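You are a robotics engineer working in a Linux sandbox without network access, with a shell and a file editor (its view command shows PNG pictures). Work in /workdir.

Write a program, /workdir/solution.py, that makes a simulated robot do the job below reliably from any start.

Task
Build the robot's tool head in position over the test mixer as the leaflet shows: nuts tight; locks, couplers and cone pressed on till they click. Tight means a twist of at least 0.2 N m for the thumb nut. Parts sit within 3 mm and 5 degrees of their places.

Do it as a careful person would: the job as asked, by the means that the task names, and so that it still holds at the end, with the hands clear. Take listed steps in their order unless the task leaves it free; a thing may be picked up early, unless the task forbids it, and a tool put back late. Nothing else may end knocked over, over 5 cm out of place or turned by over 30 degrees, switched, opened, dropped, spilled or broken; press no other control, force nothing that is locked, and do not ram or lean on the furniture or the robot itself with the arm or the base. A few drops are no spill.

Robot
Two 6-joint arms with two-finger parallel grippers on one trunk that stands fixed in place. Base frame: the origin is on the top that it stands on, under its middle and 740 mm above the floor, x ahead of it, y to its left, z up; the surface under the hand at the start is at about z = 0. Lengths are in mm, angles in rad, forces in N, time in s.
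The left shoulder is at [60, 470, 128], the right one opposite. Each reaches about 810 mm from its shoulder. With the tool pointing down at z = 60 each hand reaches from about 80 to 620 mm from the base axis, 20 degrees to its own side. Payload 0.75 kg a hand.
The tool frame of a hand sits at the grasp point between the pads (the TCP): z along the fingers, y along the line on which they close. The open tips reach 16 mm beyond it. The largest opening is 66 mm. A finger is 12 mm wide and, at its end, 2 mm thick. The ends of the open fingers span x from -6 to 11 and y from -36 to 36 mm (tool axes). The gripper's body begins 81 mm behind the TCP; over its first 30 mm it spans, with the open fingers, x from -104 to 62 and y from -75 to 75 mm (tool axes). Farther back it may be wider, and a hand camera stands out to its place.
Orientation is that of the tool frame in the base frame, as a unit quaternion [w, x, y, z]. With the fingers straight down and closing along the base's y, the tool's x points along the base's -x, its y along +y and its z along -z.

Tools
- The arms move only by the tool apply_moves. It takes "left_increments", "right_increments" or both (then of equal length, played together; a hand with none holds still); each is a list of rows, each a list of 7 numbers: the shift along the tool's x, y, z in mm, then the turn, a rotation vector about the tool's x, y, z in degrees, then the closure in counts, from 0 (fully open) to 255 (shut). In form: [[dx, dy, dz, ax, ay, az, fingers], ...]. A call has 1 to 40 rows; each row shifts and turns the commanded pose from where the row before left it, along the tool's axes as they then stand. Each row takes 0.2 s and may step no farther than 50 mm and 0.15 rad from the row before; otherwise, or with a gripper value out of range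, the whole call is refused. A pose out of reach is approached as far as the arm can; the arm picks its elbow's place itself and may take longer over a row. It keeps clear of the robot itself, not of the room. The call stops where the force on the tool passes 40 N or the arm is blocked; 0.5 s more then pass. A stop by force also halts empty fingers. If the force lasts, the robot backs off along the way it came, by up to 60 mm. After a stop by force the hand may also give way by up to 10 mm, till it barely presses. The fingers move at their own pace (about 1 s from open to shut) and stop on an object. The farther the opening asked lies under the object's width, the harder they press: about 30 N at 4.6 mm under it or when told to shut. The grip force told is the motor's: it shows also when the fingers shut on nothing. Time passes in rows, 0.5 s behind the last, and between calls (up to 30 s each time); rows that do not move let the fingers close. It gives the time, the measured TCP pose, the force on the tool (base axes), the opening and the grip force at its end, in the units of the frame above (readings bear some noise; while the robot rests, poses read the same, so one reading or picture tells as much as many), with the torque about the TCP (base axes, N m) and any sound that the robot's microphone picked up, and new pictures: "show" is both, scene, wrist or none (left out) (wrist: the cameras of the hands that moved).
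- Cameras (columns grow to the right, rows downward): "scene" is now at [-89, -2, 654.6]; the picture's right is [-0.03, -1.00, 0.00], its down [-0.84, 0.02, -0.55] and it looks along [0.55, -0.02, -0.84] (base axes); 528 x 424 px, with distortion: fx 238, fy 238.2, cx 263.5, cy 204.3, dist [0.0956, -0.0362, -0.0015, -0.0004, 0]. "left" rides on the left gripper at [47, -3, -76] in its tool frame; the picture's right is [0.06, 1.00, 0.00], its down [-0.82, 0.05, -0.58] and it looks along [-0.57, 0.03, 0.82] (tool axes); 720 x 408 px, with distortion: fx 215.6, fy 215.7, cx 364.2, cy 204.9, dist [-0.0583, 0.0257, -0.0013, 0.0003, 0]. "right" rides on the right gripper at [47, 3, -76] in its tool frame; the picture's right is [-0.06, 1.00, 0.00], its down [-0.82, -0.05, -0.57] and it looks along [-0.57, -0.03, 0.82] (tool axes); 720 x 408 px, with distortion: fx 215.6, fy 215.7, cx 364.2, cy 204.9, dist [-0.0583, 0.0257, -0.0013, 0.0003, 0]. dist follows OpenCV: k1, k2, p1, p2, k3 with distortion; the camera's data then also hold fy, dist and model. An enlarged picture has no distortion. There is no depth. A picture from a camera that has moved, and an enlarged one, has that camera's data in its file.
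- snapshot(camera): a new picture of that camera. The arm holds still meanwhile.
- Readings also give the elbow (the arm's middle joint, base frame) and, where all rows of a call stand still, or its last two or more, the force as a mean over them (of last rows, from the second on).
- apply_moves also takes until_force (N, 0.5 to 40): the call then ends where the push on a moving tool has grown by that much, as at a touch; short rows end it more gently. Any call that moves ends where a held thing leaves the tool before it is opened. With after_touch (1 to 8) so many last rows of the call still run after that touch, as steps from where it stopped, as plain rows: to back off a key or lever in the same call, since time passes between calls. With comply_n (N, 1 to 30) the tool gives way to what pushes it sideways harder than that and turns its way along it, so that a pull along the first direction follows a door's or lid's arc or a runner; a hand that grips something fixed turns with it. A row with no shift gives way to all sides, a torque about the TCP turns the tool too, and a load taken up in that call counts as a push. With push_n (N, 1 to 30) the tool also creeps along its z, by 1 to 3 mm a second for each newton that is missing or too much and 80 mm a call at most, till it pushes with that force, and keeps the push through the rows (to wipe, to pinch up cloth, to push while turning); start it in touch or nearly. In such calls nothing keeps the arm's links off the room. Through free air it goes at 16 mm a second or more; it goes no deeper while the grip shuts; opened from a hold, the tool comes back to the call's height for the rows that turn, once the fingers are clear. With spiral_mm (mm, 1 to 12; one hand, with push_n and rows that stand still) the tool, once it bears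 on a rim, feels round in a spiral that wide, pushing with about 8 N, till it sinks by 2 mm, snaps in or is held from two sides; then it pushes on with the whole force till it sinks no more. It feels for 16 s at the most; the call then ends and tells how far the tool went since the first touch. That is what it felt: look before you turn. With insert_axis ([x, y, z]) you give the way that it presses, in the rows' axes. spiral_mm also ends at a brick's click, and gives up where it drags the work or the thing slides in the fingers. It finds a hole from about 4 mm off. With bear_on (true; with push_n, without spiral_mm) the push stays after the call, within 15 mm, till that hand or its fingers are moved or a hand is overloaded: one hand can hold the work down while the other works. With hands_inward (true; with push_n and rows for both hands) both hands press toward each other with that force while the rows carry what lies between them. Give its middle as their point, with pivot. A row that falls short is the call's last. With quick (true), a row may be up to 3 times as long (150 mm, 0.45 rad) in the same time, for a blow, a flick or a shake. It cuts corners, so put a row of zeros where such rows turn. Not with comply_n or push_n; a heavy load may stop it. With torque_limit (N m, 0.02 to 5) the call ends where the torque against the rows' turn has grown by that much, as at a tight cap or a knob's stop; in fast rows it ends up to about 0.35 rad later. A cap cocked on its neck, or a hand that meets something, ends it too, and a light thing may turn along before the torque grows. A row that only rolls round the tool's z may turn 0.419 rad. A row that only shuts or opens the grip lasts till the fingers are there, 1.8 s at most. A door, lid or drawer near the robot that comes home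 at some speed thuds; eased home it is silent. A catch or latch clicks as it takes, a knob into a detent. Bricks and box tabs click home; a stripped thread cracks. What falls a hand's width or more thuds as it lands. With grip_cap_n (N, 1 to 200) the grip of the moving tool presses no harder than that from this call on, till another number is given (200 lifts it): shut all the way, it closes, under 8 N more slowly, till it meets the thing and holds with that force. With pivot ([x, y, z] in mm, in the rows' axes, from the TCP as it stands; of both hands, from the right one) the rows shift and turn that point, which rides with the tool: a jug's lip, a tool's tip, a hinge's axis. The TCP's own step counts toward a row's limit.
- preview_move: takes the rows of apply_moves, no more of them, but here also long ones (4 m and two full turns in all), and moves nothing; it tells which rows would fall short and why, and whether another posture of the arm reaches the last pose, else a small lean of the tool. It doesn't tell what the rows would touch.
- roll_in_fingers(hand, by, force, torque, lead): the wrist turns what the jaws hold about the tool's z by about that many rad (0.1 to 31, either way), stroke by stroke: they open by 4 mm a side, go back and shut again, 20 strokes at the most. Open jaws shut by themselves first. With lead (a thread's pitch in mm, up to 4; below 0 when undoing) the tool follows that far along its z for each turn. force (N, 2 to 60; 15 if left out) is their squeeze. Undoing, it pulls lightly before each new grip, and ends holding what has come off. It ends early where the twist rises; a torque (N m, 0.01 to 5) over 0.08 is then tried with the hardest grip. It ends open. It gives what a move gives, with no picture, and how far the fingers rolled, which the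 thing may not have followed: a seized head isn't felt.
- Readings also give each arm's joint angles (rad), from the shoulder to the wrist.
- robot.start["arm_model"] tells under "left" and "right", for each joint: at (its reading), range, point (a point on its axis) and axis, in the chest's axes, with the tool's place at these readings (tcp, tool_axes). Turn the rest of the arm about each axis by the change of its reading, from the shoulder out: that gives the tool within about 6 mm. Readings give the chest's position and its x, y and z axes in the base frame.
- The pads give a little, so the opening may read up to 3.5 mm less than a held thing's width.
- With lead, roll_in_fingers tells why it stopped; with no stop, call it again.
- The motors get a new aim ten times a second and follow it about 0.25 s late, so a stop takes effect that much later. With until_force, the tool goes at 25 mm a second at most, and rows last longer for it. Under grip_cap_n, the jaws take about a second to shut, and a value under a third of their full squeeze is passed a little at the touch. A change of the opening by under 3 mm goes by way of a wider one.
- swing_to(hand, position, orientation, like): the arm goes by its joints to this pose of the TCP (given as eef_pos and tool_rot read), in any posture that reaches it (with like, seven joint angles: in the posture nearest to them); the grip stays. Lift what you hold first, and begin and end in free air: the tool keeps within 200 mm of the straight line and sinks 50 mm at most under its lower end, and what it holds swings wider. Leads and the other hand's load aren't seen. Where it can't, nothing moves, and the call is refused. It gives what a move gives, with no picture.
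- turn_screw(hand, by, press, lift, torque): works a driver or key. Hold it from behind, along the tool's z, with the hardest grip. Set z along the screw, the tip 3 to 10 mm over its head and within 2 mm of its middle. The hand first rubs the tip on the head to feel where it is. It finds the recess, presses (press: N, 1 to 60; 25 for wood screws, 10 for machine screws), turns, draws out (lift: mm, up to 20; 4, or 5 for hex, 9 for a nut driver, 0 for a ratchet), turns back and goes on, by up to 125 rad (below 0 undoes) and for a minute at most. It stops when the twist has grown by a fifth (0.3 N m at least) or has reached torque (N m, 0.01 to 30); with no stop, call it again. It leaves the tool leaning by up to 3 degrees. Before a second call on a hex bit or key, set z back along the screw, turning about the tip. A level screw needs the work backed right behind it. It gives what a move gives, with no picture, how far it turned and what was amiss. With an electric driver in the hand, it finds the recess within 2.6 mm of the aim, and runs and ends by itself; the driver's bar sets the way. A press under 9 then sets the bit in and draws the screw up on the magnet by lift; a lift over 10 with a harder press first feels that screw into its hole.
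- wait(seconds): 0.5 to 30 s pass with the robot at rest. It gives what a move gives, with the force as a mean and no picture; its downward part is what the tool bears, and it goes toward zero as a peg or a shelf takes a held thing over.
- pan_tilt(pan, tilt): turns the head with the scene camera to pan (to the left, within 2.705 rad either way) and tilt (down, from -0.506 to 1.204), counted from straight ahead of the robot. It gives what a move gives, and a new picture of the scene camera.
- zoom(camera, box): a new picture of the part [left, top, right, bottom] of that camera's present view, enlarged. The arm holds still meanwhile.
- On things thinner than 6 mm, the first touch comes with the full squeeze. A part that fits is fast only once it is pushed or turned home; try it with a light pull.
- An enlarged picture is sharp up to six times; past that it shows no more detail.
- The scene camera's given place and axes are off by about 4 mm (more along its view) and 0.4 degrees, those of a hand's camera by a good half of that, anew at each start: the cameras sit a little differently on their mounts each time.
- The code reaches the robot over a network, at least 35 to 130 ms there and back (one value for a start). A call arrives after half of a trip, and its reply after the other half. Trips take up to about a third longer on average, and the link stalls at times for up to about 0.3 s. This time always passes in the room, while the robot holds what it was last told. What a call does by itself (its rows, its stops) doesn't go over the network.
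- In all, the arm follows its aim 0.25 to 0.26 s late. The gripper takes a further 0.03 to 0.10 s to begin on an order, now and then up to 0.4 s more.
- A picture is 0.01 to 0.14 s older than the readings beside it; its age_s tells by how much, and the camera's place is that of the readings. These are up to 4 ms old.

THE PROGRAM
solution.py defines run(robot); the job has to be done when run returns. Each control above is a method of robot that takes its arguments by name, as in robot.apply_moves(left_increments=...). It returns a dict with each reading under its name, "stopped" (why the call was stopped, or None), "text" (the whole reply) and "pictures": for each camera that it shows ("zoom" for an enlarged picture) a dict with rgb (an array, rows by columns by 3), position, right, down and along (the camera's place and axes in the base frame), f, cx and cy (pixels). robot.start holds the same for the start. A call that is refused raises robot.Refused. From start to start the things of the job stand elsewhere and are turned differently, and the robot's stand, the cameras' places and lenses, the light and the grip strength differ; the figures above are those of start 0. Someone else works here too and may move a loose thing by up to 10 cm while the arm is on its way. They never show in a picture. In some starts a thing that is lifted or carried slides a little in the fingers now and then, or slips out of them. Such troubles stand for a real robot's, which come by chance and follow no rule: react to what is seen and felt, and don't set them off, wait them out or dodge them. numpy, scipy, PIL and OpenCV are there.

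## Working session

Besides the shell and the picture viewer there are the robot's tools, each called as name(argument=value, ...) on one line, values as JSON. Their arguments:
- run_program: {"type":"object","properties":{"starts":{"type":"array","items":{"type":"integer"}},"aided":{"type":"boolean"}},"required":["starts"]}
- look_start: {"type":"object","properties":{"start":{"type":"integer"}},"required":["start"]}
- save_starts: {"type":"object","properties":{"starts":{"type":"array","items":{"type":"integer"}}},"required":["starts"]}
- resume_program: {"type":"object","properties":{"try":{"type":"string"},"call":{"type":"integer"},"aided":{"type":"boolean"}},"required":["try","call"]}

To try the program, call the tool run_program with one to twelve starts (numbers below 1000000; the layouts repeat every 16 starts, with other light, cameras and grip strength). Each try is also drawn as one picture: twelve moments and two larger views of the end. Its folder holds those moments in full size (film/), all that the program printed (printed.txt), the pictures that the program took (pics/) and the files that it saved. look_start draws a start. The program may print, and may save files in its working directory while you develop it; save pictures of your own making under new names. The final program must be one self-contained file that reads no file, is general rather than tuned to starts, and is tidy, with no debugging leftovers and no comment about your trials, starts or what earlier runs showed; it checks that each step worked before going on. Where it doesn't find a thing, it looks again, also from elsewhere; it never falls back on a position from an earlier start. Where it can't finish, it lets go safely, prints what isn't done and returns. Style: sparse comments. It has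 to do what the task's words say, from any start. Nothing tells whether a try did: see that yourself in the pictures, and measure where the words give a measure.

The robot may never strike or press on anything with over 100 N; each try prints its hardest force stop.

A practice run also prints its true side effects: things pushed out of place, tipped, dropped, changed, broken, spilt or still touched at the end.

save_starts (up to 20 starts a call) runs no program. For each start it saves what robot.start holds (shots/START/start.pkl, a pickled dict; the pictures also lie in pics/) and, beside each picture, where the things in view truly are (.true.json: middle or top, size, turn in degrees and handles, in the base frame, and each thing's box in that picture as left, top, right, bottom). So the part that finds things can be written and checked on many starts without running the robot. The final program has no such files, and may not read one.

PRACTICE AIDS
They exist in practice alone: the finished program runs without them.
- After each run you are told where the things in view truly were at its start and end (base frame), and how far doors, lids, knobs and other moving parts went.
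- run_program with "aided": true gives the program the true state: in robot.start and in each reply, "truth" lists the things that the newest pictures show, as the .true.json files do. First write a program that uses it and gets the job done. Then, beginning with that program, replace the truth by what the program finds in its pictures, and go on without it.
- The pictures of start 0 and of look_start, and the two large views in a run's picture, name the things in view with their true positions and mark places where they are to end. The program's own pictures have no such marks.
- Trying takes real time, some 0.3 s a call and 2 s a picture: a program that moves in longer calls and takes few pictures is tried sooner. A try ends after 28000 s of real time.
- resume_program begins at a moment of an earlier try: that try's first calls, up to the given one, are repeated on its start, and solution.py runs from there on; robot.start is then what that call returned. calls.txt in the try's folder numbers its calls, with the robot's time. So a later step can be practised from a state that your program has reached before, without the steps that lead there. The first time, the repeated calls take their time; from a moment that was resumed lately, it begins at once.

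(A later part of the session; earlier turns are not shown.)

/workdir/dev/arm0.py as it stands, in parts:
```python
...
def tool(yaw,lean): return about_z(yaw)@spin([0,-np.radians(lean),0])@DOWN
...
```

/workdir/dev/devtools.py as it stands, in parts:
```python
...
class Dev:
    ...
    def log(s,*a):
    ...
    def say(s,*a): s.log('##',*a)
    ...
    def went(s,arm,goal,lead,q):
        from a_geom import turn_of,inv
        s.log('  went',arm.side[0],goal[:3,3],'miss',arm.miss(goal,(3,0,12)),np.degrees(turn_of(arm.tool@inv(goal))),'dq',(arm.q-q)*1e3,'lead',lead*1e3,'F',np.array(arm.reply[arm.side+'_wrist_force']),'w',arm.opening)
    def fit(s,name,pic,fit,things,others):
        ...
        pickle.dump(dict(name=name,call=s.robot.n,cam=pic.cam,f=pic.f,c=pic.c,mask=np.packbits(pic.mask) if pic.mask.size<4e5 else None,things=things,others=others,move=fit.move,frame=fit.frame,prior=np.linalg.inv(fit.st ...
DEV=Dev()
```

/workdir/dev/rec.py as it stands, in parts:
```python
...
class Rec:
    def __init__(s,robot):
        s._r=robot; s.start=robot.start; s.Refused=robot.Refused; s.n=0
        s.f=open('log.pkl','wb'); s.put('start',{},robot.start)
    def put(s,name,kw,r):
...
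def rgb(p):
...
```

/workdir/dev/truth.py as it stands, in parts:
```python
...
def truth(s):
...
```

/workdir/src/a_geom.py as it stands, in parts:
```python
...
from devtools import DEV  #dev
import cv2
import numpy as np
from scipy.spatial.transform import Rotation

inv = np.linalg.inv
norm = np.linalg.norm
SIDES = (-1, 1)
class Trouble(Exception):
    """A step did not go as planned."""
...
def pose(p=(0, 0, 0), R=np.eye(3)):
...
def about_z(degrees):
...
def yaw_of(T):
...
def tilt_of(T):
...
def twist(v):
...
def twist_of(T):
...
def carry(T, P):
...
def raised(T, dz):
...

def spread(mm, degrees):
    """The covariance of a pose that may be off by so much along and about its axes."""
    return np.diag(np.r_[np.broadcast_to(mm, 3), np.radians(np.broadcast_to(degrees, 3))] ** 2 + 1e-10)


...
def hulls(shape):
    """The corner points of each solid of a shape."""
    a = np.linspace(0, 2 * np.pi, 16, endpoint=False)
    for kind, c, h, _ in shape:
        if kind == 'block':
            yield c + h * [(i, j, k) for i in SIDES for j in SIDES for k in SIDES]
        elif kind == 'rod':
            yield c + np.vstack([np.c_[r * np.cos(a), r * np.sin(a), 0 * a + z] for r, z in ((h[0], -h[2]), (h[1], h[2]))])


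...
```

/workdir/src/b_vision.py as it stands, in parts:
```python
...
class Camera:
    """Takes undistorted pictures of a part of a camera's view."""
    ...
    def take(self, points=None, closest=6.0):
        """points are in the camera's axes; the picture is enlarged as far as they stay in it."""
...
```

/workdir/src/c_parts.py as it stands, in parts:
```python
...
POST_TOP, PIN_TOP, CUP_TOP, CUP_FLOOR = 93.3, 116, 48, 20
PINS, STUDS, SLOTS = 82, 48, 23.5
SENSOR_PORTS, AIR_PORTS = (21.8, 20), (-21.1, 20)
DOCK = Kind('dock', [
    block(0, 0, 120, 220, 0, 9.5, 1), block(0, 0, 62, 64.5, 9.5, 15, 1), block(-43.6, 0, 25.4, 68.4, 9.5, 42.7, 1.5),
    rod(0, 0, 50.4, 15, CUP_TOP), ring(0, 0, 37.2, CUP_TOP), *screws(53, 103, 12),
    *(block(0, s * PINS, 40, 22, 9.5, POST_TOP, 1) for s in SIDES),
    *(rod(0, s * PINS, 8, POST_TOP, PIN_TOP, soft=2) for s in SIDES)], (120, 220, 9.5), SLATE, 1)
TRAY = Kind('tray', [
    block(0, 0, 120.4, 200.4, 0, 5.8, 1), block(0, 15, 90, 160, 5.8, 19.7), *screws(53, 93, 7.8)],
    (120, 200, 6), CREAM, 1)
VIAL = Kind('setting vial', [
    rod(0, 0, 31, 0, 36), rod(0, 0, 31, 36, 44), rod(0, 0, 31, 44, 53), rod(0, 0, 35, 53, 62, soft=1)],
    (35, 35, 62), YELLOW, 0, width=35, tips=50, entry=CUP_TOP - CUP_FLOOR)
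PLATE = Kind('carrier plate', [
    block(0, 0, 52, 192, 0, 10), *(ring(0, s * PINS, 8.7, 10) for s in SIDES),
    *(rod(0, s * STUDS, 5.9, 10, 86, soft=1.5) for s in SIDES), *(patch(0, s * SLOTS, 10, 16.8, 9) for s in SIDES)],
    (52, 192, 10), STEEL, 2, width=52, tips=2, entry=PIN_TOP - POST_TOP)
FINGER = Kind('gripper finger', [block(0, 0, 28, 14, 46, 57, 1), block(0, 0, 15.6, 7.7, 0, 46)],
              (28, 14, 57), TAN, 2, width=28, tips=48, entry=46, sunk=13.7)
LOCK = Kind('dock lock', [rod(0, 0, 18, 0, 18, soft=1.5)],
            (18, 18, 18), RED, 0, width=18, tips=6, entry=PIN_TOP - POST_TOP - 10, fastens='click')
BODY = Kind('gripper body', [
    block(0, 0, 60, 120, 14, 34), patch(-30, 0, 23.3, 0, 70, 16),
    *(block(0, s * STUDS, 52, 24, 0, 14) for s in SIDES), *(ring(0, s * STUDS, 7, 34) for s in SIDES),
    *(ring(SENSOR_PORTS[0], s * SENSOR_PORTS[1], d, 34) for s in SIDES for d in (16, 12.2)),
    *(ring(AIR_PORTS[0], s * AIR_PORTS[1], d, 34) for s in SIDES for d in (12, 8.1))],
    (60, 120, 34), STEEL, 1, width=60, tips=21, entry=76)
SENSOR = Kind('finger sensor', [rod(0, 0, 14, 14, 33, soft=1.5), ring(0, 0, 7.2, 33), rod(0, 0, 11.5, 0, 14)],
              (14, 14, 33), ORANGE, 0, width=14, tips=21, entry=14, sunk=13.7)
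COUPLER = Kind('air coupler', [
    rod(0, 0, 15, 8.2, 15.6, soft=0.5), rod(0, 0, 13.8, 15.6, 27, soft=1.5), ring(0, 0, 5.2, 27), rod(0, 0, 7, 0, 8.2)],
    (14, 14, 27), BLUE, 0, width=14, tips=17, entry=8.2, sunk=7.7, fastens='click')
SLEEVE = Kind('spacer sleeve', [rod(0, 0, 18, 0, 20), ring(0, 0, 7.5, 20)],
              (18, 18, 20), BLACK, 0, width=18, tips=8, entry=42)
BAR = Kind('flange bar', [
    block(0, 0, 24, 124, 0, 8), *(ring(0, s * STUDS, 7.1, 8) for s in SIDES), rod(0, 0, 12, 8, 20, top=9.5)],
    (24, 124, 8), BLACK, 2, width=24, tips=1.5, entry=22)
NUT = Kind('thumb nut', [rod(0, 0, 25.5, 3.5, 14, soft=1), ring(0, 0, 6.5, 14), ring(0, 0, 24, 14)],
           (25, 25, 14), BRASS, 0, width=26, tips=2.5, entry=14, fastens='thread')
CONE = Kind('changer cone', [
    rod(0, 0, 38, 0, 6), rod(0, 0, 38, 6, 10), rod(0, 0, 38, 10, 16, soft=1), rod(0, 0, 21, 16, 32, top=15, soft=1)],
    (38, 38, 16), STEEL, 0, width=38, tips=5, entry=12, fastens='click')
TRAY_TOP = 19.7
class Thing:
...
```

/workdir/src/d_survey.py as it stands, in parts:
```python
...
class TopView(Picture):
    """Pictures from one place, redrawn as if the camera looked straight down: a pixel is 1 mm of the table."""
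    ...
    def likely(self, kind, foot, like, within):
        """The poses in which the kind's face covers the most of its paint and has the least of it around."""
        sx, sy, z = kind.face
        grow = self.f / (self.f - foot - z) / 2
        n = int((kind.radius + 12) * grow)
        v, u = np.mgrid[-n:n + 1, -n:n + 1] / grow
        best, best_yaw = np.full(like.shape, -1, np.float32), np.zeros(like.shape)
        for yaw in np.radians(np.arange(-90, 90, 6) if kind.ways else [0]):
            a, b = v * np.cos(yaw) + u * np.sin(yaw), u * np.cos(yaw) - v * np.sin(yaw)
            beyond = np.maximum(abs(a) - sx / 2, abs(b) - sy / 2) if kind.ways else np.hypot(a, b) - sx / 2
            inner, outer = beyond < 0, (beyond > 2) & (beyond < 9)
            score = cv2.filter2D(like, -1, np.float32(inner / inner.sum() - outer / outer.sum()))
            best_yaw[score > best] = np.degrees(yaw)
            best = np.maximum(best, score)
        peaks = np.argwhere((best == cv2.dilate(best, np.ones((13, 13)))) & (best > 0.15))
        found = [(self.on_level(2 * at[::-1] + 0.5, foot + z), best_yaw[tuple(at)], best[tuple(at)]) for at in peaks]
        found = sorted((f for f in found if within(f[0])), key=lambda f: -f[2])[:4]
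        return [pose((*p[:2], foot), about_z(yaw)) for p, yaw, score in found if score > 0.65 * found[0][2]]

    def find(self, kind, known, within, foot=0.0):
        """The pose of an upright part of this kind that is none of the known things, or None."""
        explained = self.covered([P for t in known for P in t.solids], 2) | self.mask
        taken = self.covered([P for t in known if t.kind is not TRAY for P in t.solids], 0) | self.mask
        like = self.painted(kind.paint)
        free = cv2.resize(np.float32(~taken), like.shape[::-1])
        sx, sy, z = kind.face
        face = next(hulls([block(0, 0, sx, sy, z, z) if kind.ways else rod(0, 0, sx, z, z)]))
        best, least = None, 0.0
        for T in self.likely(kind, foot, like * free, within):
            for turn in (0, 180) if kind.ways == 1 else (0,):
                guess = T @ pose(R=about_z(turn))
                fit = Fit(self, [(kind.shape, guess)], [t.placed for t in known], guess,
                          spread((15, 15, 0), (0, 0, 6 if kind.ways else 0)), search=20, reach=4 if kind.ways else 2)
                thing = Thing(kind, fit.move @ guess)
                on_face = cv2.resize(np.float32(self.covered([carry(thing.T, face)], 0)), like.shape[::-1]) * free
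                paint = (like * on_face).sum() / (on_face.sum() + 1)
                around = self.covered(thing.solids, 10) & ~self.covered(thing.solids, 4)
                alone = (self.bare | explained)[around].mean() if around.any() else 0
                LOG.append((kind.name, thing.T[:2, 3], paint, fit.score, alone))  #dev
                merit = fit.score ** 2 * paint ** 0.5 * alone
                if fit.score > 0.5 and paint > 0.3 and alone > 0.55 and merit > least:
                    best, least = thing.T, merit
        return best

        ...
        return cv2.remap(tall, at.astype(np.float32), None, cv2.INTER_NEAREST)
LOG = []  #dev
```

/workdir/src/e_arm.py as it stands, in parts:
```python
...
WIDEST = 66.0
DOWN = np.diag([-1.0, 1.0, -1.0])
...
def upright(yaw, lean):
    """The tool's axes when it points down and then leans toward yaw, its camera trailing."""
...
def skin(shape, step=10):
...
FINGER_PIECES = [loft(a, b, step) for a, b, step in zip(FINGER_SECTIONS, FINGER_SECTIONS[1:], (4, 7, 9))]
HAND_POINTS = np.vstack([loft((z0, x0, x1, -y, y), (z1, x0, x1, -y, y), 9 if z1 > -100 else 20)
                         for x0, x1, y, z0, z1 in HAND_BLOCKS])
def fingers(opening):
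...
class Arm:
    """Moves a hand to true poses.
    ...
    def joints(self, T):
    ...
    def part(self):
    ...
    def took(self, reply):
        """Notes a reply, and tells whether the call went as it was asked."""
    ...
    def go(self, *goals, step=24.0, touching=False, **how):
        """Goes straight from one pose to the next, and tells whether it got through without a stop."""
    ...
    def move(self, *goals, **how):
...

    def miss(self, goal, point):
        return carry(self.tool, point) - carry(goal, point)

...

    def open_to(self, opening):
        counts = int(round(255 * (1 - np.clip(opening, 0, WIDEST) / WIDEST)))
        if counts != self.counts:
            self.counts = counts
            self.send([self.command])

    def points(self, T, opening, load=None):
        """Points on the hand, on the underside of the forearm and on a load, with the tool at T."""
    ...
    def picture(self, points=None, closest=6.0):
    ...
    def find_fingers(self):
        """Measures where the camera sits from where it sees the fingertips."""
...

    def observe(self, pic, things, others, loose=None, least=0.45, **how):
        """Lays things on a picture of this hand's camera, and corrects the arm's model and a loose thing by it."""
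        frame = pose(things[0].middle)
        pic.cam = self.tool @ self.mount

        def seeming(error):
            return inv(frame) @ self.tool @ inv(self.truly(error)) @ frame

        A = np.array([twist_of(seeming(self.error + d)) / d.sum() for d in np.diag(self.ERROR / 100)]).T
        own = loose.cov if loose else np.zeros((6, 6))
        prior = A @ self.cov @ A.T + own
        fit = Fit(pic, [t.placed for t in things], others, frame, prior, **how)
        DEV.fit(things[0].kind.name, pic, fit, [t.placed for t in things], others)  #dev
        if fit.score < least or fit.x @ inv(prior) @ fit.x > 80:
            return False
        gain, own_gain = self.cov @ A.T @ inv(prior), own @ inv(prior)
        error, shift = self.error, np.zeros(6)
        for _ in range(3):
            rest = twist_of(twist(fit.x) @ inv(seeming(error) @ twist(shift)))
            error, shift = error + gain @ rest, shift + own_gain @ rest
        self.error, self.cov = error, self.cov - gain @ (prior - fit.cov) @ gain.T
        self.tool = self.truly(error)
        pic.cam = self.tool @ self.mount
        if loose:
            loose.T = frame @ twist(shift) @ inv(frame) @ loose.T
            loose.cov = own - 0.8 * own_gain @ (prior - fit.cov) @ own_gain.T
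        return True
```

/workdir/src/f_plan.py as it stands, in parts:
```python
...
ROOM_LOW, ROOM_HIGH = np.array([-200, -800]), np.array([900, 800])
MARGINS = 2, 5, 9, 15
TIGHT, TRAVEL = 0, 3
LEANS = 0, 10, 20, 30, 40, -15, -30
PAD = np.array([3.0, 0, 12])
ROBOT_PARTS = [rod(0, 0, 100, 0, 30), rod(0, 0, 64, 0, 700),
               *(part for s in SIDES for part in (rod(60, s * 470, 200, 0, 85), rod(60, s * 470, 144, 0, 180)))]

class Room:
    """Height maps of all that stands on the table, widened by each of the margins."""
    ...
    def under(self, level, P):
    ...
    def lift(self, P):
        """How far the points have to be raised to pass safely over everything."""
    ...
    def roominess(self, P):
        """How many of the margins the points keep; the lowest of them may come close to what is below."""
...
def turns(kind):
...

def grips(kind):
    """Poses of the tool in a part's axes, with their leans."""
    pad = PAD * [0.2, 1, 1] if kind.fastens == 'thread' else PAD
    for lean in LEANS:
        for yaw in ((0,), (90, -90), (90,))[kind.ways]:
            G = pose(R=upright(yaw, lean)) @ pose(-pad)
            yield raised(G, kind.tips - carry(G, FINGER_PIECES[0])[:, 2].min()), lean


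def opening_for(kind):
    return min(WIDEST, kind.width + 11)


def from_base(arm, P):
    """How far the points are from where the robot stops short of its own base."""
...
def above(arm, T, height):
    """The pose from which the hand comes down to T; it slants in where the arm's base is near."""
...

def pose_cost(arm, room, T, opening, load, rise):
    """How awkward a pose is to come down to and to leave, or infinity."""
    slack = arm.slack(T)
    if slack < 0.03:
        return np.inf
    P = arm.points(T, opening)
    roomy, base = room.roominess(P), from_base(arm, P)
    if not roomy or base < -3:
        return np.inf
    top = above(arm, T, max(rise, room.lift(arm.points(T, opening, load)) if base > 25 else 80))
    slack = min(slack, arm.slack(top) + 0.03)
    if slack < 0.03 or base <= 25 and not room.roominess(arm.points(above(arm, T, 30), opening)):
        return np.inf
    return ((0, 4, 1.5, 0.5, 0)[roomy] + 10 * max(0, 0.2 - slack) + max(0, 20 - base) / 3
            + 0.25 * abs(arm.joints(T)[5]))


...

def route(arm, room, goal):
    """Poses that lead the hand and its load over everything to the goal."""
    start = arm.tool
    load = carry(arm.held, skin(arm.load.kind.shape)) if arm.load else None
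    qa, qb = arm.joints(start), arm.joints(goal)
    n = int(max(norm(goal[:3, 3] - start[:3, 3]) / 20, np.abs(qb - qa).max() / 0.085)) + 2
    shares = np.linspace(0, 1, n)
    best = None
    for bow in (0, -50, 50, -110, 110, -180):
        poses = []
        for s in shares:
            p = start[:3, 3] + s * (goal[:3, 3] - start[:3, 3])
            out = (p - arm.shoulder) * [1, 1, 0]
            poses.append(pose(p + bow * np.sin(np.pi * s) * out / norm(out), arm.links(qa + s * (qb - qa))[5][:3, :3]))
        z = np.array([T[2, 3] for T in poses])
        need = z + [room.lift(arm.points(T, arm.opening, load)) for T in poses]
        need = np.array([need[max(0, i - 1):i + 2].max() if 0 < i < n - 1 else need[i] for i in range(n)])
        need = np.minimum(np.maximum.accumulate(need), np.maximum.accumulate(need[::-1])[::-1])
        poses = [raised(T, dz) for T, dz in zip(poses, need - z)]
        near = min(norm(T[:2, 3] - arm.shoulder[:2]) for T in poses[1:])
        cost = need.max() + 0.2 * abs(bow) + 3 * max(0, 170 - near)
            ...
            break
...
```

```bash
cd /workdir; python3 - <<'E'
import re
p='src/f_plan.py'; s=open(p).read()
a=s.index('def grips(kind):'); b=s.index('def opening_for')
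s=s[:a]+'''def grips(kind):
    """Poses of the tool in a part's axes, with their leans."""
    pad = PAD * [0.2, 1, 1] if kind.fastens == 'thread' else PAD
    own = cKDTree(skin(kind.shape, 4))
    for lean in LEANS:
        for yaw in ((0,), (90, -90), (90,))[kind.ways]:
            G = pose(R=upright(yaw, lean)) @ pose(-pad)
            G = raised(G, kind.tips - carry(G, FINGER_PIECES[0])[:, 2].min())
            if own.query(carry(G, HAND_POINTS))[0].min() > 6:
                yield G, lean


'''+s[b:]
a=s.index('def pose_cost'); b=s.index('def route')
s=s[:a]+'''def posture_cost(arm, T):
    slack = arm.slack(T)
    return 10 * max(0, 0.3 - slack) + 0.25 * abs(arm.joints(T)[5]) if slack > 0.03 else np.inf


def room_cost(arm, room, T, opening, load, rise):
    """How awkward a pose is to come down to and to leave, or infinity."""
    P = arm.points(T, opening)
    roomy, base = room.roominess(P), from_base(arm, P)
    if not roomy or base < -3:
        return np.inf
    slack = arm.slack(above(arm, T, max(rise, room.lift(arm.points(T, opening, load)) if base > 25 else 80)))
    if slack < 0 or base <= 25 and not room.roominess(arm.points(above(arm, T, 30), opening)):
        return np.inf
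    return (0, 4, 1.5, 0.5, 0)[roomy] + 10 * max(0, 0.17 - slack) + max(0, 20 - base) / 3


def best_pose(arm, room, kind, T, G, rise, banned=()):
    """The cost of the best way to hold a part with grip G where it stands at T, and the part's pose for it."""
    load = carry(inv(G), skin(kind.shape))
    options = [T @ turn for turn in turns(kind)]
    costs = [posture_cost(arm, P @ G) + sum(4 for B in banned if norm(twist_of(inv(B) @ P @ G) / ALIKE) < 1)
             for P in options]
    best = np.inf, None
    for i in np.argsort(costs):
        if costs[i] < best[0]:
            cost = costs[i] + room_cost(arm, room, options[i] @ G, opening_for(kind), load, rise)
            if cost < best[0]:
                best = cost, options[i]
    return best


'''+s[b:]
s=s.replace("PAD = np.array([3.0, 0, 12])\n","PAD = np.array([3.0, 0, 12])\nALIKE = np.array([30, 30, 30, 0.2, 0.2, 0.5])\n")
open(p,'w').write(s)
p='src/a_geom.py'; s=open(p).read()
s=s.replace("from scipy.spatial.transform","from scipy.spatial import cKDTree\nfrom scipy.spatial.transform").replace("import cv2\n","from collections import namedtuple\nfrom itertools import permutations\n\nimport cv2\n",1)
s=s.replace('''def spread(mm''','''def cube(p, half):
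    return p + half * np.array([(i, j, k) for i in SIDES for j in SIDES for k in SIDES])


def spread(mm''').replace("yield c + h * [(i, j, k) for i in SIDES for j in SIDES for k in SIDES]","yield cube(c, h)")
open(p,'w').write(s)

p='src/e_arm.py'; s=open(p).read()
s=s.replace("def observe(self, pic, things, others, loose=None, least=0.45, **how):","def observe(self, pic, things, others, loose=None, least=0.45):")
s=s.replace('''        fit = Fit(pic, [t.placed for t in things], others, frame, prior, **how)
''','''        sd, size = np.sqrt(np.diag(prior)), things[0].kind.radius
        guesses = [np.eye(6)[5] * sd[5] * k for k in ((0, -1.3, 1.3) if sd[5] * size > 3 else (0,))]
        fit = Fit(pic, [t.placed for t in things], others, frame, prior, search=3 + 3 * sd[:3].max(),
                  reach=np.clip(1.5 * sd[3:].max() * size, 1.5, 8), guesses=guesses)
''')
a=s.index('    def miss(self'); b=s.index('    def open_to')
s=s[:a]+'''    def miss(self, goal, points):
        """How far points of the tool are from where the goal has them: sideways at most, and upward."""
        off = np.atleast_2d(carry(self.tool, points) - carry(goal, points))
        return norm(off[:, :2], axis=1).max(), off[:, 2].mean()

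    def settle(self, goal, points, within, tries=5):
        """Comes down to the pose, till the given points of the tool are that near their places sideways."""
        for attempt in range(tries):
            aside, high = self.miss(goal, points)
            if aside < within * (1 + 0.15 * attempt) and abs(high) < 2:
                return
            self.move(*([raised(goal, 4)] if high < 3 else []), goal, step=8)

'''+s[b:]
open(p,'w').write(s)
p='dev/devtools.py'; s=open(p).read()
s=s.replace("arm.miss(goal,(3,0,12))","carry(arm.tool,(3,0,12))-carry(goal,(3,0,12))").replace("import turn_of,inv","import turn_of,inv,carry")
s=s.replace("DEV=Dev()",'''    def save(s,job,k):
        import pickle
        d=dict(k=k,call=s.robot.n,table={a:b for a,b in job.table.__dict__.items() if a not in('robot','head','strangers')},
               arms=[{a:b for a,b in arm.__dict__.items() if a not in('robot','camera')} for arm in job.arms],
               strangers=cv2.imencode('.png',np.uint16(np.vstack(job.table.strangers)))[1])
        import __main__,sys
        ts=job.table.things
        class P(pickle.Pickler):
            def persistent_id(self,o):
                n=type(o).__name__
                if n=='Kind': return ('K',o.name)
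                if n=='Thing': return ('T',id(o),o.kind.name,{a:b for a,b in o.__dict__.items() if a!='kind'})
        with open(f'state_{k}.pkl','wb') as f: P(f).dump(d)
        s.say('STATE',k,'call',s.robot.n)
    def load(s,job,path,G):
        import pickle
        kinds={v.name:v for v in G.values() if type(v).__name__=='Kind'}; made={}
        class U(pickle.Unpickler):
            def persistent_load(self,p):
                if p[0]=='K': return kinds[p[1]]
                if p[1] not in made: made[p[1]]=t=G['Thing'](kinds[p[2]],None); t.__dict__.update(p[3])
                return made[p[1]]
        d=U(open(path,'rb')).load()
        job.table.__dict__.update(d['table']); job.table.strangers=np.split(np.float32(cv2.imdecode(d['strangers'],-1)),4)
        for arm,a in zip(job.arms,d['arms']): arm.__dict__.update(a)
        if s.robot: s.robot.n=d['call']
        return d['k']
    def start(s,robot,G):
        import rec,pickle
        s.resume=G.get('RESUME'); s.stop=G.get('STOP',99)
        if s.resume:
            first=rec.load(os.path.dirname(s.resume))[0][2]
            s.robot=rec.Rec(robot,dict(first,pictures={c:dict(p,rgb=np.zeros((424,528,3) if c=='scene' else (408,720,3),np.uint8)) for c,p in first['pictures'].items()}))
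        else: s.robot=rec.Rec(robot)
        return s.robot
DEV=Dev()''')
open(p,'w').write(s)
p='dev/rec.py'; s=open(p).read()
s=s.replace("def __init__(s,robot):","def __init__(s,robot,start=None):").replace("s.start=robot.start;","s.start=start or robot.start;").replace("s.put('start',{},robot.start)","s.put('start',{},s.start)")
open(p,'w').write(s)
p='src/d_survey.py'; s=open(p).read()
s=s.replace("np.arange(-90, 90, 6)","np.arange(-90, 90, 9)").replace("LOG = []  #dev\n","").replace("LOG = []  #dev","")
s=s.replace("                LOG.append((kind.name, thing.T[:2, 3], paint, fit.score, alone))  #dev\n","                DEV.log('   cand', kind.name, thing.T[:2, 3], yaw_of(thing.T), float(paint), fit.score, float(alone))  #dev\n")
open(p,'w').write(s)
E
cat > src/g_table.py <<'E'
from f_plan import *  #dev


# ---------------------------------------------------------------- the table

WANTED = (FINGER, FINGER, SENSOR, SENSOR, COUPLER, COUPLER, PLATE, BODY, BAR, VIAL, CONE, LOCK, LOCK, NUT, NUT,
          SLEEVE, SLEEVE)
TABLE_LOW, TABLE_HIGH = np.array([0, -720]), np.array([700, 720])
Hold = namedtuple('Hold', 'cost arm grip at')
Carry = namedtuple('Carry', 'cost arm grip start end')


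def on_table(p):
    return 20 < p[0] < 620 and abs(p[1]) < 660 and norm([p[0] - 60, abs(p[1]) - 470]) > 108 and norm(p[:2]) > 60


class Table:
    """What stands where. The dock, as it is first seen, anchors all other places."""

    def __init__(self, robot):
        self.robot, self.head = robot, Camera(robot, 'scene')
        self.dock = self.tray = self.strangers = None
        self.loose, self.built = [], []

    @property
    def assembly(self):
        return [self.dock, *self.built]

    @property
    def things(self):
        return [t for t in (self.dock, self.tray, *self.built, *self.loose) if t]

    def missing(self):
        kinds = list(WANTED)
        for thing in self.loose + self.built:
            kinds.remove(thing.kind)
        return kinds

    def room(self, *without):
        return Room(self.strangers, [P for t in self.things if t not in without for P in t.solids])

    def others(self, *without):
        near = without[0].T[:2, 3]
        return [t.placed for t in self.things if t not in without and norm(t.T[:2, 3] - near) < 150 + t.kind.radius]

    def add_missing(self, pictures, low, high):
        """Looks in the pictures for the parts whose places are not known."""
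        top = TopView(pictures, np.maximum(low, TABLE_LOW), np.minimum(high, TABLE_HIGH))
        tray = self.tray.T[:2, 3]
        over_tray = TopView(pictures, tray - 180, tray + 180)
        for kind in self.missing():
            if kind.sunk:
                T = over_tray.find(kind, self.things, lambda p: norm(p[:2] - tray) < 110, TRAY_TOP - kind.sunk)
            else:
                T = top.find(kind, self.things, on_table)
            if T is not None:
                self.loose.append(Thing(kind, T))
                DEV.say('found', kind.name, T[:3, 3], yaw_of(T))  #dev

    def survey(self):
        """Finds the things with the head's camera; the arms have to be out of its view."""
        self.robot.pan_tilt(pan=0.0, tilt=1.0)
        whole = self.head.take()
        tiles = [carry(inv(whole.cam), cube((270, y, 0), np.array([190, 120, 0]))) for y in (-380, 380, 0)]
        pictures = [whole, *(self.head.take(tile) for tile in tiles)]
        if not self.tray:
            top = TopView(pictures, TABLE_LOW, TABLE_HIGH)
            self.dock = self.dock or self.fixture(top, DOCK)
            self.tray = self.fixture(top, TRAY)
        before, self.loose = self.loose, []
        self.add_missing(pictures, TABLE_LOW, TABLE_HIGH)
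        for old in before:
            same = [t for t in self.loose if t.kind is old.kind and norm(t.T[:3, 3] - old.T[:3, 3]) < 7]
            if same:
                self.loose.remove(same[0])
            if same or old.kind in self.missing():
                self.loose.append(old)
        unknown = TopView(pictures, ROOM_LOW, ROOM_HIGH).strangers(self.things)
        self.strangers = [cv2.dilate(unknown, np.ones((2 * margin + 1,) * 2)) for margin in MARGINS]

    def fixture(self, top, kind):
        T = top.find(kind, self.things, on_table)
        if T is None:
            raise Trouble(f'the {kind.name} is not to be seen')
        DEV.say('found', kind.name, T[:3, 3], yaw_of(T))  #dev
        return Thing(kind, T)

    def spots(self, room, kind, arms):
        """Free places to set a part down, those first that both arms reach best."""
        foot = skin(kind.shape)
        places = [pose((x, y, 0), about_z(yaw)) for x in range(110, 440, 25) for y in range(-400, 401, 25)
                  for yaw in (range(0, 360 // kind.ways, 45) if kind.ways else (0,))]
        free = [T for T in places if not room.under(TRAVEL, carry(T, foot)).any()]
        return sorted(free, key=lambda T: max(abs(norm(T[:2, 3] - arm.shoulder[:2]) - 330) for arm in arms))

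    def plan(self, arms, thing, seat, banned):
        """The cheapest way to carry a thing to its seat, or else to a free spot from where it gets there."""
        kind, room = thing.kind, self.room(thing)

        def holds(T, rise, leaning, choices):
            found = []
            for arm, (G, lean) in choices:
                cost, at = best_pose(arm, room, kind, T, G, rise, banned)
                found.append(Hold(cost + leaning * (lean / 15) ** 2 if lean else cost, arm, G, at))
            return found

        def best_carry(starts, ends):
            return min((Carry(a.cost + b.cost, a.arm, a.grip, a.at, b.at) for a, b in zip(starts, ends)),
                       key=lambda c: c.cost)

        choices = [(arm, grip) for grip in grips(kind) for arm in arms]
        picks = holds(thing.T, 70, 0.2, choices)
        puts = holds(seat, kind.entry + 30, np.inf if kind.fastens == 'thread' else 0.8, choices)
        best = best_carry(picks, puts)
        DEV.log('  plan', kind.name, 'picks', np.array([h.cost for h in picks]), 'puts', np.array([h.cost for h in puts]))  #dev
        first, second = (min(range(len(choices)), key=lambda i: side[i].cost) for side in (picks, puts))
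        least = picks[first].cost + puts[second].cost + 3
        if best.cost > least + 1:
            for spot in self.spots(room, kind, [choices[first][0], choices[second][0]])[:40]:
                stops = holds(spot, 70, 0.2, choices)
                leg = best_carry(picks, stops)
                cost = leg.cost + best_carry(stops, puts).cost + 3
                if cost < best.cost:
                    best = leg._replace(cost=cost)
                if best.cost < least + 1:
                    break
        return best
E
cat > src/h_job.py <<'E'
from g_table import *  #dev


# ---------------------------------------------------------------- the job

def pair(x, y, z):
    return [(x, s * y, z) for s in SIDES]


# The leaflet's steps: the part, what it goes on, and its seats on that.
STEPS = [
    (VIAL, DOCK, [(0, 0, CUP_FLOOR)]),
    (PLATE, DOCK, [(0, 0, POST_TOP)]),
    (FINGER, PLATE, pair(0, SLOTS, -36)),
    (LOCK, DOCK, pair(0, PINS, POST_TOP + 10)),
    (BODY, PLATE, [(0, 0, 10)]),
    (SENSOR, BODY, pair(*SENSOR_PORTS, 20)),
    (COUPLER, BODY, pair(*AIR_PORTS, 25.8)),
    (SLEEVE, PLATE, pair(0, STUDS, 44)),
    (BAR, PLATE, [(0, 0, 64)]),
    (NUT, PLATE, pair(0, STUDS, 72)),
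    (CONE, BAR, [(0, 0, 8)]),
]


class Moved(Trouble):
    """A thing is not where it was."""


class Job:
    def __init__(self, robot):
        self.robot, self.table = robot, Table(robot)
        self.arms = [Arm(robot, 'right'), Arm(robot, 'left')]
        self.banned = []

    # ------------------------------------------------------------ getting about

    def park(self, arm):
        if norm(arm.tool[:3, 3] - arm.rest[:3, 3]) > 40:
            self.travel(arm, arm.rest)

    def travel(self, arm, goal):
        if goal is not arm.rest:
            self.park(self.arms[arm is self.arms[0]])
        if arm.adrift:
            arm.swing(arm.read)
        arm.move(*route(arm, self.table.room(), goal), step=30)

    def viewpoint(self, arm, point, swing=0):
        """A pose from which the hand's camera overlooks the point."""
        toward = point[:2] - arm.shoulder[:2]
        yaw = np.degrees(np.arctan2(toward[1], toward[0])) + swing
        room = self.table.room()
        for back in (30, 70, 110, 150, 190, 230):
            T = pose((*point[:2], 190), about_z(yaw)) @ pose((-back, 0, 0), DOWN)
            T = raised(T, room.lift(arm.points(T, WIDEST)))
            if arm.slack(T) > 0.15 and norm(T[:2, 3] - arm.shoulder[:2]) > 190:
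                return T
        return None

    # ------------------------------------------------------------ looking

    def calibrate(self, arm):
        """Learns how the arm truly stands, from views of the large things."""
        table = self.table
        arm.open_to(40)
        if not arm.find_fingers():
            DEV.say('NO FINGERS')  #dev
        arm.open_to(WIDEST)
        large = [t for t in table.things if t.kind.radius > 60 and t is not table.dock and t.kind is not BAR]
        near = min(large, key=lambda t: norm(t.T[:3, 3] - arm.shoulder))
        seen = 0
        for mark, swing in (near, 0), (table.dock, 0), (table.dock, 45), (table.dock, -45), (near, -60), (near, 60):
            goal = self.viewpoint(arm, mark.middle, swing)
            if goal is not None:
                self.travel(arm, goal)
                pic = arm.picture(cube(mark.middle, np.array([1, 1, 0]) * (mark.kind.radius + (0 if seen else 60))))
                seen += arm.observe(pic, [mark], table.others(mark), None if mark is table.dock else mark)
        if seen < 3:
            raise Trouble(f"the {arm.side} hand's camera does not make out the things")

    def search(self):
        """Looks with the hands' cameras for parts that the head's camera does not find."""
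        behind_dock = carry(self.table.dock.T, [(90, -100, 0), (90, 100, 0)])
        for point in *behind_dock, *((x, y, 0) for y in (-250, -500, 250, 500, 0) for x in (420, 200)):
            if not self.table.missing():
                return
            point = np.array(point, float)
            arm = self.arms[int(point[1] > 0)]
            goal = self.viewpoint(arm, point)
            if goal is not None:
                self.travel(arm, goal)
                self.table.add_missing([arm.picture()], point[:2] - 220, point[:2] + 220)

    def look_again(self):
        for arm in self.arms:
            self.park(arm)
        self.table.survey()
        self.search()

    def sight(self, arm, thing, margin):
        pic = arm.picture(cube(thing.middle, np.ptp(np.vstack(thing.solids), axis=0) / 2 + [margin, margin, 0]))
        if not arm.observe(pic, [thing], self.table.others(thing), thing):
            self.table.loose.remove(thing)
            raise Moved(f'the {thing.kind.name} is not where it was')

    def sight_load(self, arm, pic):
        """Corrects where the part sits in the fingers."""
        load, frame = [(arm.load.kind.shape, arm.part)], arm.tool @ pose(PAD)
        snug = Fit(pic, load, [], frame, spread((0.7, 0.4, 0.5), (0.4, 0.7, 0.5)), search=2)
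        slid = Fit(pic, load, [], frame, spread((3, 0.4, 4), (0.4, 8, 0.5)), search=10, reach=3)
        fit = slid if slid.score > snug.score + 0.08 else snug
        DEV.log('  slid', slid.score, slid.x * [1, 1, 1, 57.3, 57.3, 57.3], 'snug', snug.score)  #dev
        DEV.fit('held', pic, fit, load, [])  #dev
        if fit.score > 0.4:
            arm.held = inv(arm.tool) @ fit.move @ arm.part

    def sight_assembly(self, arm, pic, extra):
        things = self.table.assembly
        return arm.observe(pic, things, [*self.table.others(*things), *extra], least=0.35)

    # ------------------------------------------------------------ handling

    def pick(self, arm, thing, way):
        kind = thing.kind
        grip = inv(thing.T) @ way.start @ way.grip
        over = kind.face[2] - kind.tips
        self.travel(arm, above(arm, thing.T @ grip, over + 50))
        arm.open_to(opening_for(kind))
        self.sight(arm, thing, 40)
        arm.move(above(arm, thing.T @ grip, over + 7), step=15)
        self.sight(arm, thing, 12)
        arm.settle(above(arm, thing.T @ grip, over + 7), PAD, 1.5)
        arm.move(thing.T @ grip, step=6)
        arm.settle(thing.T @ grip, PAD, 1.2, tries=2)
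        arm.open_to(0)
        DEV.say('gripped', kind.name, arm.opening)  #dev
        if not -5 < arm.opening - kind.width < 2:
            self.let_go(arm, thing)
            raise Trouble(f'the fingers did not close well on the {kind.name}')
        self.table.loose.remove(thing)
        off = twist_of(pose(-PAD) @ inv(arm.tool) @ thing.T @ grip @ pose(PAD)) * [1, 0, 1, 0, 1, 0]
        arm.load, arm.held = thing, pose(PAD) @ twist(off) @ pose(-PAD) @ inv(way.grip)
        DEV.log('  off', off * [1, 1, 1, 57.3, 57.3, 57.3])  #dev
        arm.move(above(arm, arm.tool, kind.sunk + 6), step=5)
        arm.move(above(arm, arm.tool, 45), step=12)

    def let_go(self, arm, thing):
        arm.load = None
        arm.open_to(opening_for(thing.kind))
        arm.go(above(arm, arm.tool, thing.kind.face[2] - thing.kind.tips + 12), step=8)

    def set_down(self, arm, spot):
        thing = arm.load
        self.travel(arm, raised(spot, 12) @ inv(arm.held))
        self.sight_load(arm, arm.picture(cube(carry(arm.part, (0, 0, 0)), thing.kind.radius + 10)))
        arm.go(raised(spot, -1.5) @ inv(arm.held), step=4, touching=True)
        self.table.loose.append(Thing(thing.kind, pose((*arm.part[:2, 3], 0), about_z(yaw_of(arm.part)))))
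        self.let_go(arm, thing)

    def line_up(self, arm, seat):
        """Brings the held part to just over its mate."""
        kind = arm.load.kind
        hover = raised(seat, kind.entry + 20) @ inv(arm.held)
        asides = [(45, 90), (45, -90)] if kind.face[0] > 40 else [(0, 0)]
        seen = False
        for aside in asides:
            view = pose(hover[:3, :2] @ aside * [1, 1, 0]) @ hover
            if arm.slack(view) > 0.03:
                self.travel(arm, view)
                pic = arm.picture(None if kind.ways else cube(seat[:3, 3], 70))
                self.sight_load(arm, pic)
                seen |= self.sight_assembly(arm, pic, [(kind.shape, arm.part)])
        if not seen:
            raise Trouble('the dock is not to be seen')
        if len(asides) > 1:
            self.travel(arm, hover)
        arm.move(raised(seat, kind.entry + 4) @ inv(arm.held), step=8)
        if len(asides) == 1:
            pic = arm.picture(np.vstack([carry(arm.part, kind.corners), cube(seat[:3, 3], 35)]))
            self.sight_load(arm, pic)
            self.sight_assembly(arm, pic, [(kind.shape, arm.part)])
        arm.settle(raised(seat, kind.entry + 4) @ inv(arm.held), carry(arm.held, self.feet(kind)), 0.6)

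    @staticmethod
    def feet(kind):
        return pair(0, 0.4 * kind.face[1] if kind.radius > 40 else 0, 0)

    def lower(self, arm, seat, end):
        """Lowers the held part in short stages, and tells how high over its seat it came to rest."""
        height = arm.load.kind.entry + 4
        while height > end:
            height = max(end, height - 9)
            free = arm.go(raised(seat, height) @ inv(arm.held), step=3, touching=True)
            if not free or arm.part[2, 3] - seat[2, 3] > height + 3.5:
                break
        return arm.part[2, 3] - seat[2, 3]

    def press(self, arm, seat):
        """Presses harder and harder till the part clicks."""
        for depth in range(4, 19, 2):
            free = arm.go(raised(seat, -depth) @ inv(arm.held), step=2, touching=True)
            if 'click' in arm.reply['text']:
                return True
            if not free:
                break
        return False

    def relax(self, arm):
        arm.go(raised(arm.tool, 1), step=3, touching=True)

    def screw(self, arm):
        for _ in range(6):
            reply = self.robot.roll_in_fingers(hand=arm.side, by=31.0, force=20.0, torque=0.3, lead=1.0)
            arm.load = None
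            arm.took(reply)
            arm.command, arm.adrift = arm.read, True
            DEV.say('rolled', arm.tool[:3, 3])  #dev
            if 'twist' in reply['text']:
                break
        return True

    def mount(self, arm, seat):
        thing, kind = arm.load, arm.load.kind
        self.line_up(arm, seat)
        left = self.lower(arm, seat, -2)
        DEV.say('lowered', kind.name, float(left), arm.part[:3, 3] - seat[:3, 3])  #dev
        if kind.fastens == 'click':
            DEV.say('pressed', self.press(arm, seat), arm.part[:3, 3] - seat[:3, 3])  #dev
        self.relax(arm)
        if kind.fastens == 'thread':
            self.screw(arm)
        self.let_go(arm, thing)
        thing.T = seat
        self.check(arm, thing)
        self.table.built.append(thing)

    def check(self, arm, thing):
        pic = arm.picture(cube(thing.middle, max(45, thing.kind.radius + 10)))
        self.sight_assembly(arm, pic, [thing.placed])
        others = self.table.others(thing)
        fit = Fit(pic, [thing.placed], others, thing.T, spread((0.6, 0.6, 5), (1, 1, 1)), search=12)
        DEV.fit('check', pic, fit, [thing.placed], others)  #dev

    # ------------------------------------------------------------ the steps

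    def seats(self, parent, places):
        base = next(t for t in self.table.assembly if t.kind is parent)
        seats = [pose(carry(base.T, p), self.table.dock.T[:3, :3]) for p in places]
        return [T for T in seats if all(norm(t.T[:3, 3] - T[:3, 3]) > 4 for t in self.table.built)]

    def advance(self, kind, seats):
        """Takes one part of the kind to its seat, or nearer to it."""
        things = [t for t in self.table.loose if t.kind is kind]
        if not things:
            raise Moved(f'no {kind.name} is to be seen')
        ways = [[self.table.plan(self.arms, t, seat, self.banned) for seat in seats] for t in things]
        order = min(permutations(range(len(seats)), len(things)),
                    key=lambda order: sum(min(row[k].cost, 99) for row, k in zip(ways, order)))
        thing, way = min(((t, row[k]) for t, row, k in zip(things, ways, order)), key=lambda o: o[1].cost)
        if way.cost == np.inf:
            raise Trouble(f'no hand gets at the {kind.name}')
        DEV.say('carry', kind.name, way.arm.side, way.cost, thing.T[:3, 3], way.end[:3, 3], 'lean', float(180 - tilt_of(way.grip)), 'yaw', yaw_of(way.start @ way.grip @ inv(pose(R=DOWN))), yaw_of(way.end @ way.grip @ inv(pose(R=DOWN))))  #dev
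        self.pick(way.arm, thing, way)
        if way.end[2, 3] > 0:
            self.mount(way.arm, way.end)
        else:
            self.set_down(way.arm, way.end)

    def build(self):
        first = DEV.load(self, DEV.resume, globals()) if DEV.resume else None  #dev
        if first is None:  #dev
            self.prepare()  #dev
        for k, (kind, parent, places) in enumerate(STEPS):
            if k < (first or 0): continue  #dev
            DEV.save(self, k)  #dev
            if k >= DEV.stop: break  #dev
            while seats := self.seats(parent, places):
                try:
                    self.advance(kind, seats)
                except Moved as trouble:
                    DEV.say('TROUBLE', trouble)  #dev
                    self.look_again()
        for arm in self.arms:
            self.park(arm)

    def prepare(self):
        for arm in self.arms:
            arm.swing(arm.rest)
        self.table.survey()
        for arm in self.arms:
            self.calibrate(arm)
        self.search()


def run(robot):
    robot = DEV.start(robot, globals())  #dev
    Job(robot).build()
E
cat > dev/u2.py <<'E'
"""offline planning test with truth layouts"""
import sys,time; sys.path[:0]=['dev','src']
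import rec
from h_job import *
from truth import truth
np.set_printoptions(linewidth=200,suppress=True,precision=0)
KN=dict(dock=DOCK,tray=TRAY,vial=VIAL,plate=PLATE,finger=FINGER,lock=LOCK,body=BODY,sensor=SENSOR,coupler=COUPLER,sleeve=SLEEVE,bar=BAR,nut=NUT,cone=CONE)
class R: pass
def make(s):
    r=R(); r.start=rec.load('runs/011_start0')[0][2]; r.start['pictures']={c:rec.rgb(p) for c,p in r.start['pictures'].items()}
    j=Job(r); t=j.table; t.strangers=[np.zeros(ROOM_HIGH-ROOM_LOW,np.float32)]*4
    for n,x,y,z,yaw in truth(s):
        th=Thing(KN[n],pose((x,y,TRAY_TOP-KN[n].sunk if KN[n].sunk else 0),about_z(yaw)))
        if n=='dock': t.dock=th
        elif n=='tray': t.tray=th
        else: t.loose.append(th)
    return j
if __name__=='__main__':
  for s in map(int,sys.argv[1:]):
    j=make(s); t=j.table; out=[]; t0=time.time()
    def pick(arm,thing,way):
        arm.tool=arm.rest; arm.opening=opening_for(thing.kind); route(arm,t.room(),above(arm,way.start@way.grip,60))
        t.loose.remove(thing); arm.load=thing; arm.held=inv(way.grip); arm.tool=above(arm,way.start@way.grip,50)
        try: route(arm,t.room(),raised(way.end,thing.kind.entry+20)@way.grip)
        except Trouble: out.append('NOROUTE')
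        out.append(f"{thing.kind.name.split()[-1]}:{arm.side[0]}{180-tilt_of(way.grip):.0f}/{way.cost:.1f}"+(f"@{way.end[:2,3]}" if way.end[2,3]==0 else ''))
    def mount(arm,T): arm.load.T=T; t.built.append(arm.load); arm.load=None
    def down(arm,T): arm.load.T=T; t.loose.append(arm.load); arm.load=None
    j.pick,j.mount,j.set_down=pick,mount,down
    for kind,parent,places in STEPS[:-1]:
        for _ in range(5):
            seats=j.seats(parent,places)
            if not seats: break
            try: j.advance(kind,seats)
            except Trouble as e: out.append(str(e).upper()); t.built.append(Thing(kind,seats[0]))
    print(s,t.dock.T[:2,3],round(time.time()-t0),' '.join(out),flush=True)
E
timeout 550 python3 dev/u2.py 0 1 5 13
```

```text
0 [290. -50.] 42 vial:l10/0.6 plate:l0/3.4@[135.   0.] plate:r0/0.2 finger:r0/0.3 finger:r0/0.7 lock:r0/0.7 lock:r10/1.1 body:l20/3.9 sensor:r0/0.0 sensor:r0/0.5 coupler:r0/0.3 coupler:r10/0.5 sleeve:l10/1.0 sleeve:l15/7.4@[135.  25.] sleeve:r0/0.7 bar:l20/2.5 nut:r0/0.5 NO HAND GETS AT THE THUMB NUT
1 [ 290. -100.] 22 vial:r10/0.5 plate:l0/3.4@[135.   0.] plate:r0/0.2 finger:r0/0.4 finger:r0/0.7 lock:r0/0.6 lock:r0/0.7 body:l0/3.3@[135.   0.] body:r0/0.2 sensor:r0/0.0 sensor:r0/0.5 coupler:r0/0.3 coupler:r10/0.5 sleeve:l20/2.8 sleeve:l0/4.1@[110.   0.] sleeve:r0/0.9 bar:l20/5.1@[135.   0.] bar:r0/0.2 nut:r0/1.0 nut:r30/5.3@[ 135. -150.] nut:r0/0.5
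5 [ 290. -150.] 26 vial:r0/0.1 plate:l0/3.5@[135.   0.] plate:r0/0.2 finger:r0/0.4 finger:r0/0.7 lock:r0/0.8 lock:r15/5.9 body:l0/3.3@[135.   0.] body:r0/0.2 sensor:r0/0.0 sensor:r0/0.5 coupler:r0/0.4 coupler:r10/0.5 sleeve:l0/4.1@[110.   0.] sleeve:r0/0.9 sleeve:l0/4.2@[110.   0.] sleeve:r0/0.9 bar:l20/4.2@[135.   0.] bar:r0/0.2 nut:r0/0.5 nut:r0/0.7
13 [ 290. -100.] 25 vial:r0/0.0 plate:l0/3.8@[135.   0.] plate:r0/0.2 finger:r0/0.4 finger:r0/0.7 lock:r0/0.6 lock:r0/0.7 body:l0/3.5@[135.   0.] body:r0/0.2 sensor:r0/0.0 sensor:r0/0.5 coupler:r0/0.3 coupler:r10/0.5 sleeve:l20/2.8 sleeve:l0/4.2@[110.   0.] sleeve:r0/0.9 bar:l10/5.0@[135.   0.] bar:r0/0.2 nut:r0/1.0 nut:r30/12.4@[ 135. -150.] nut:r0/0.5
```

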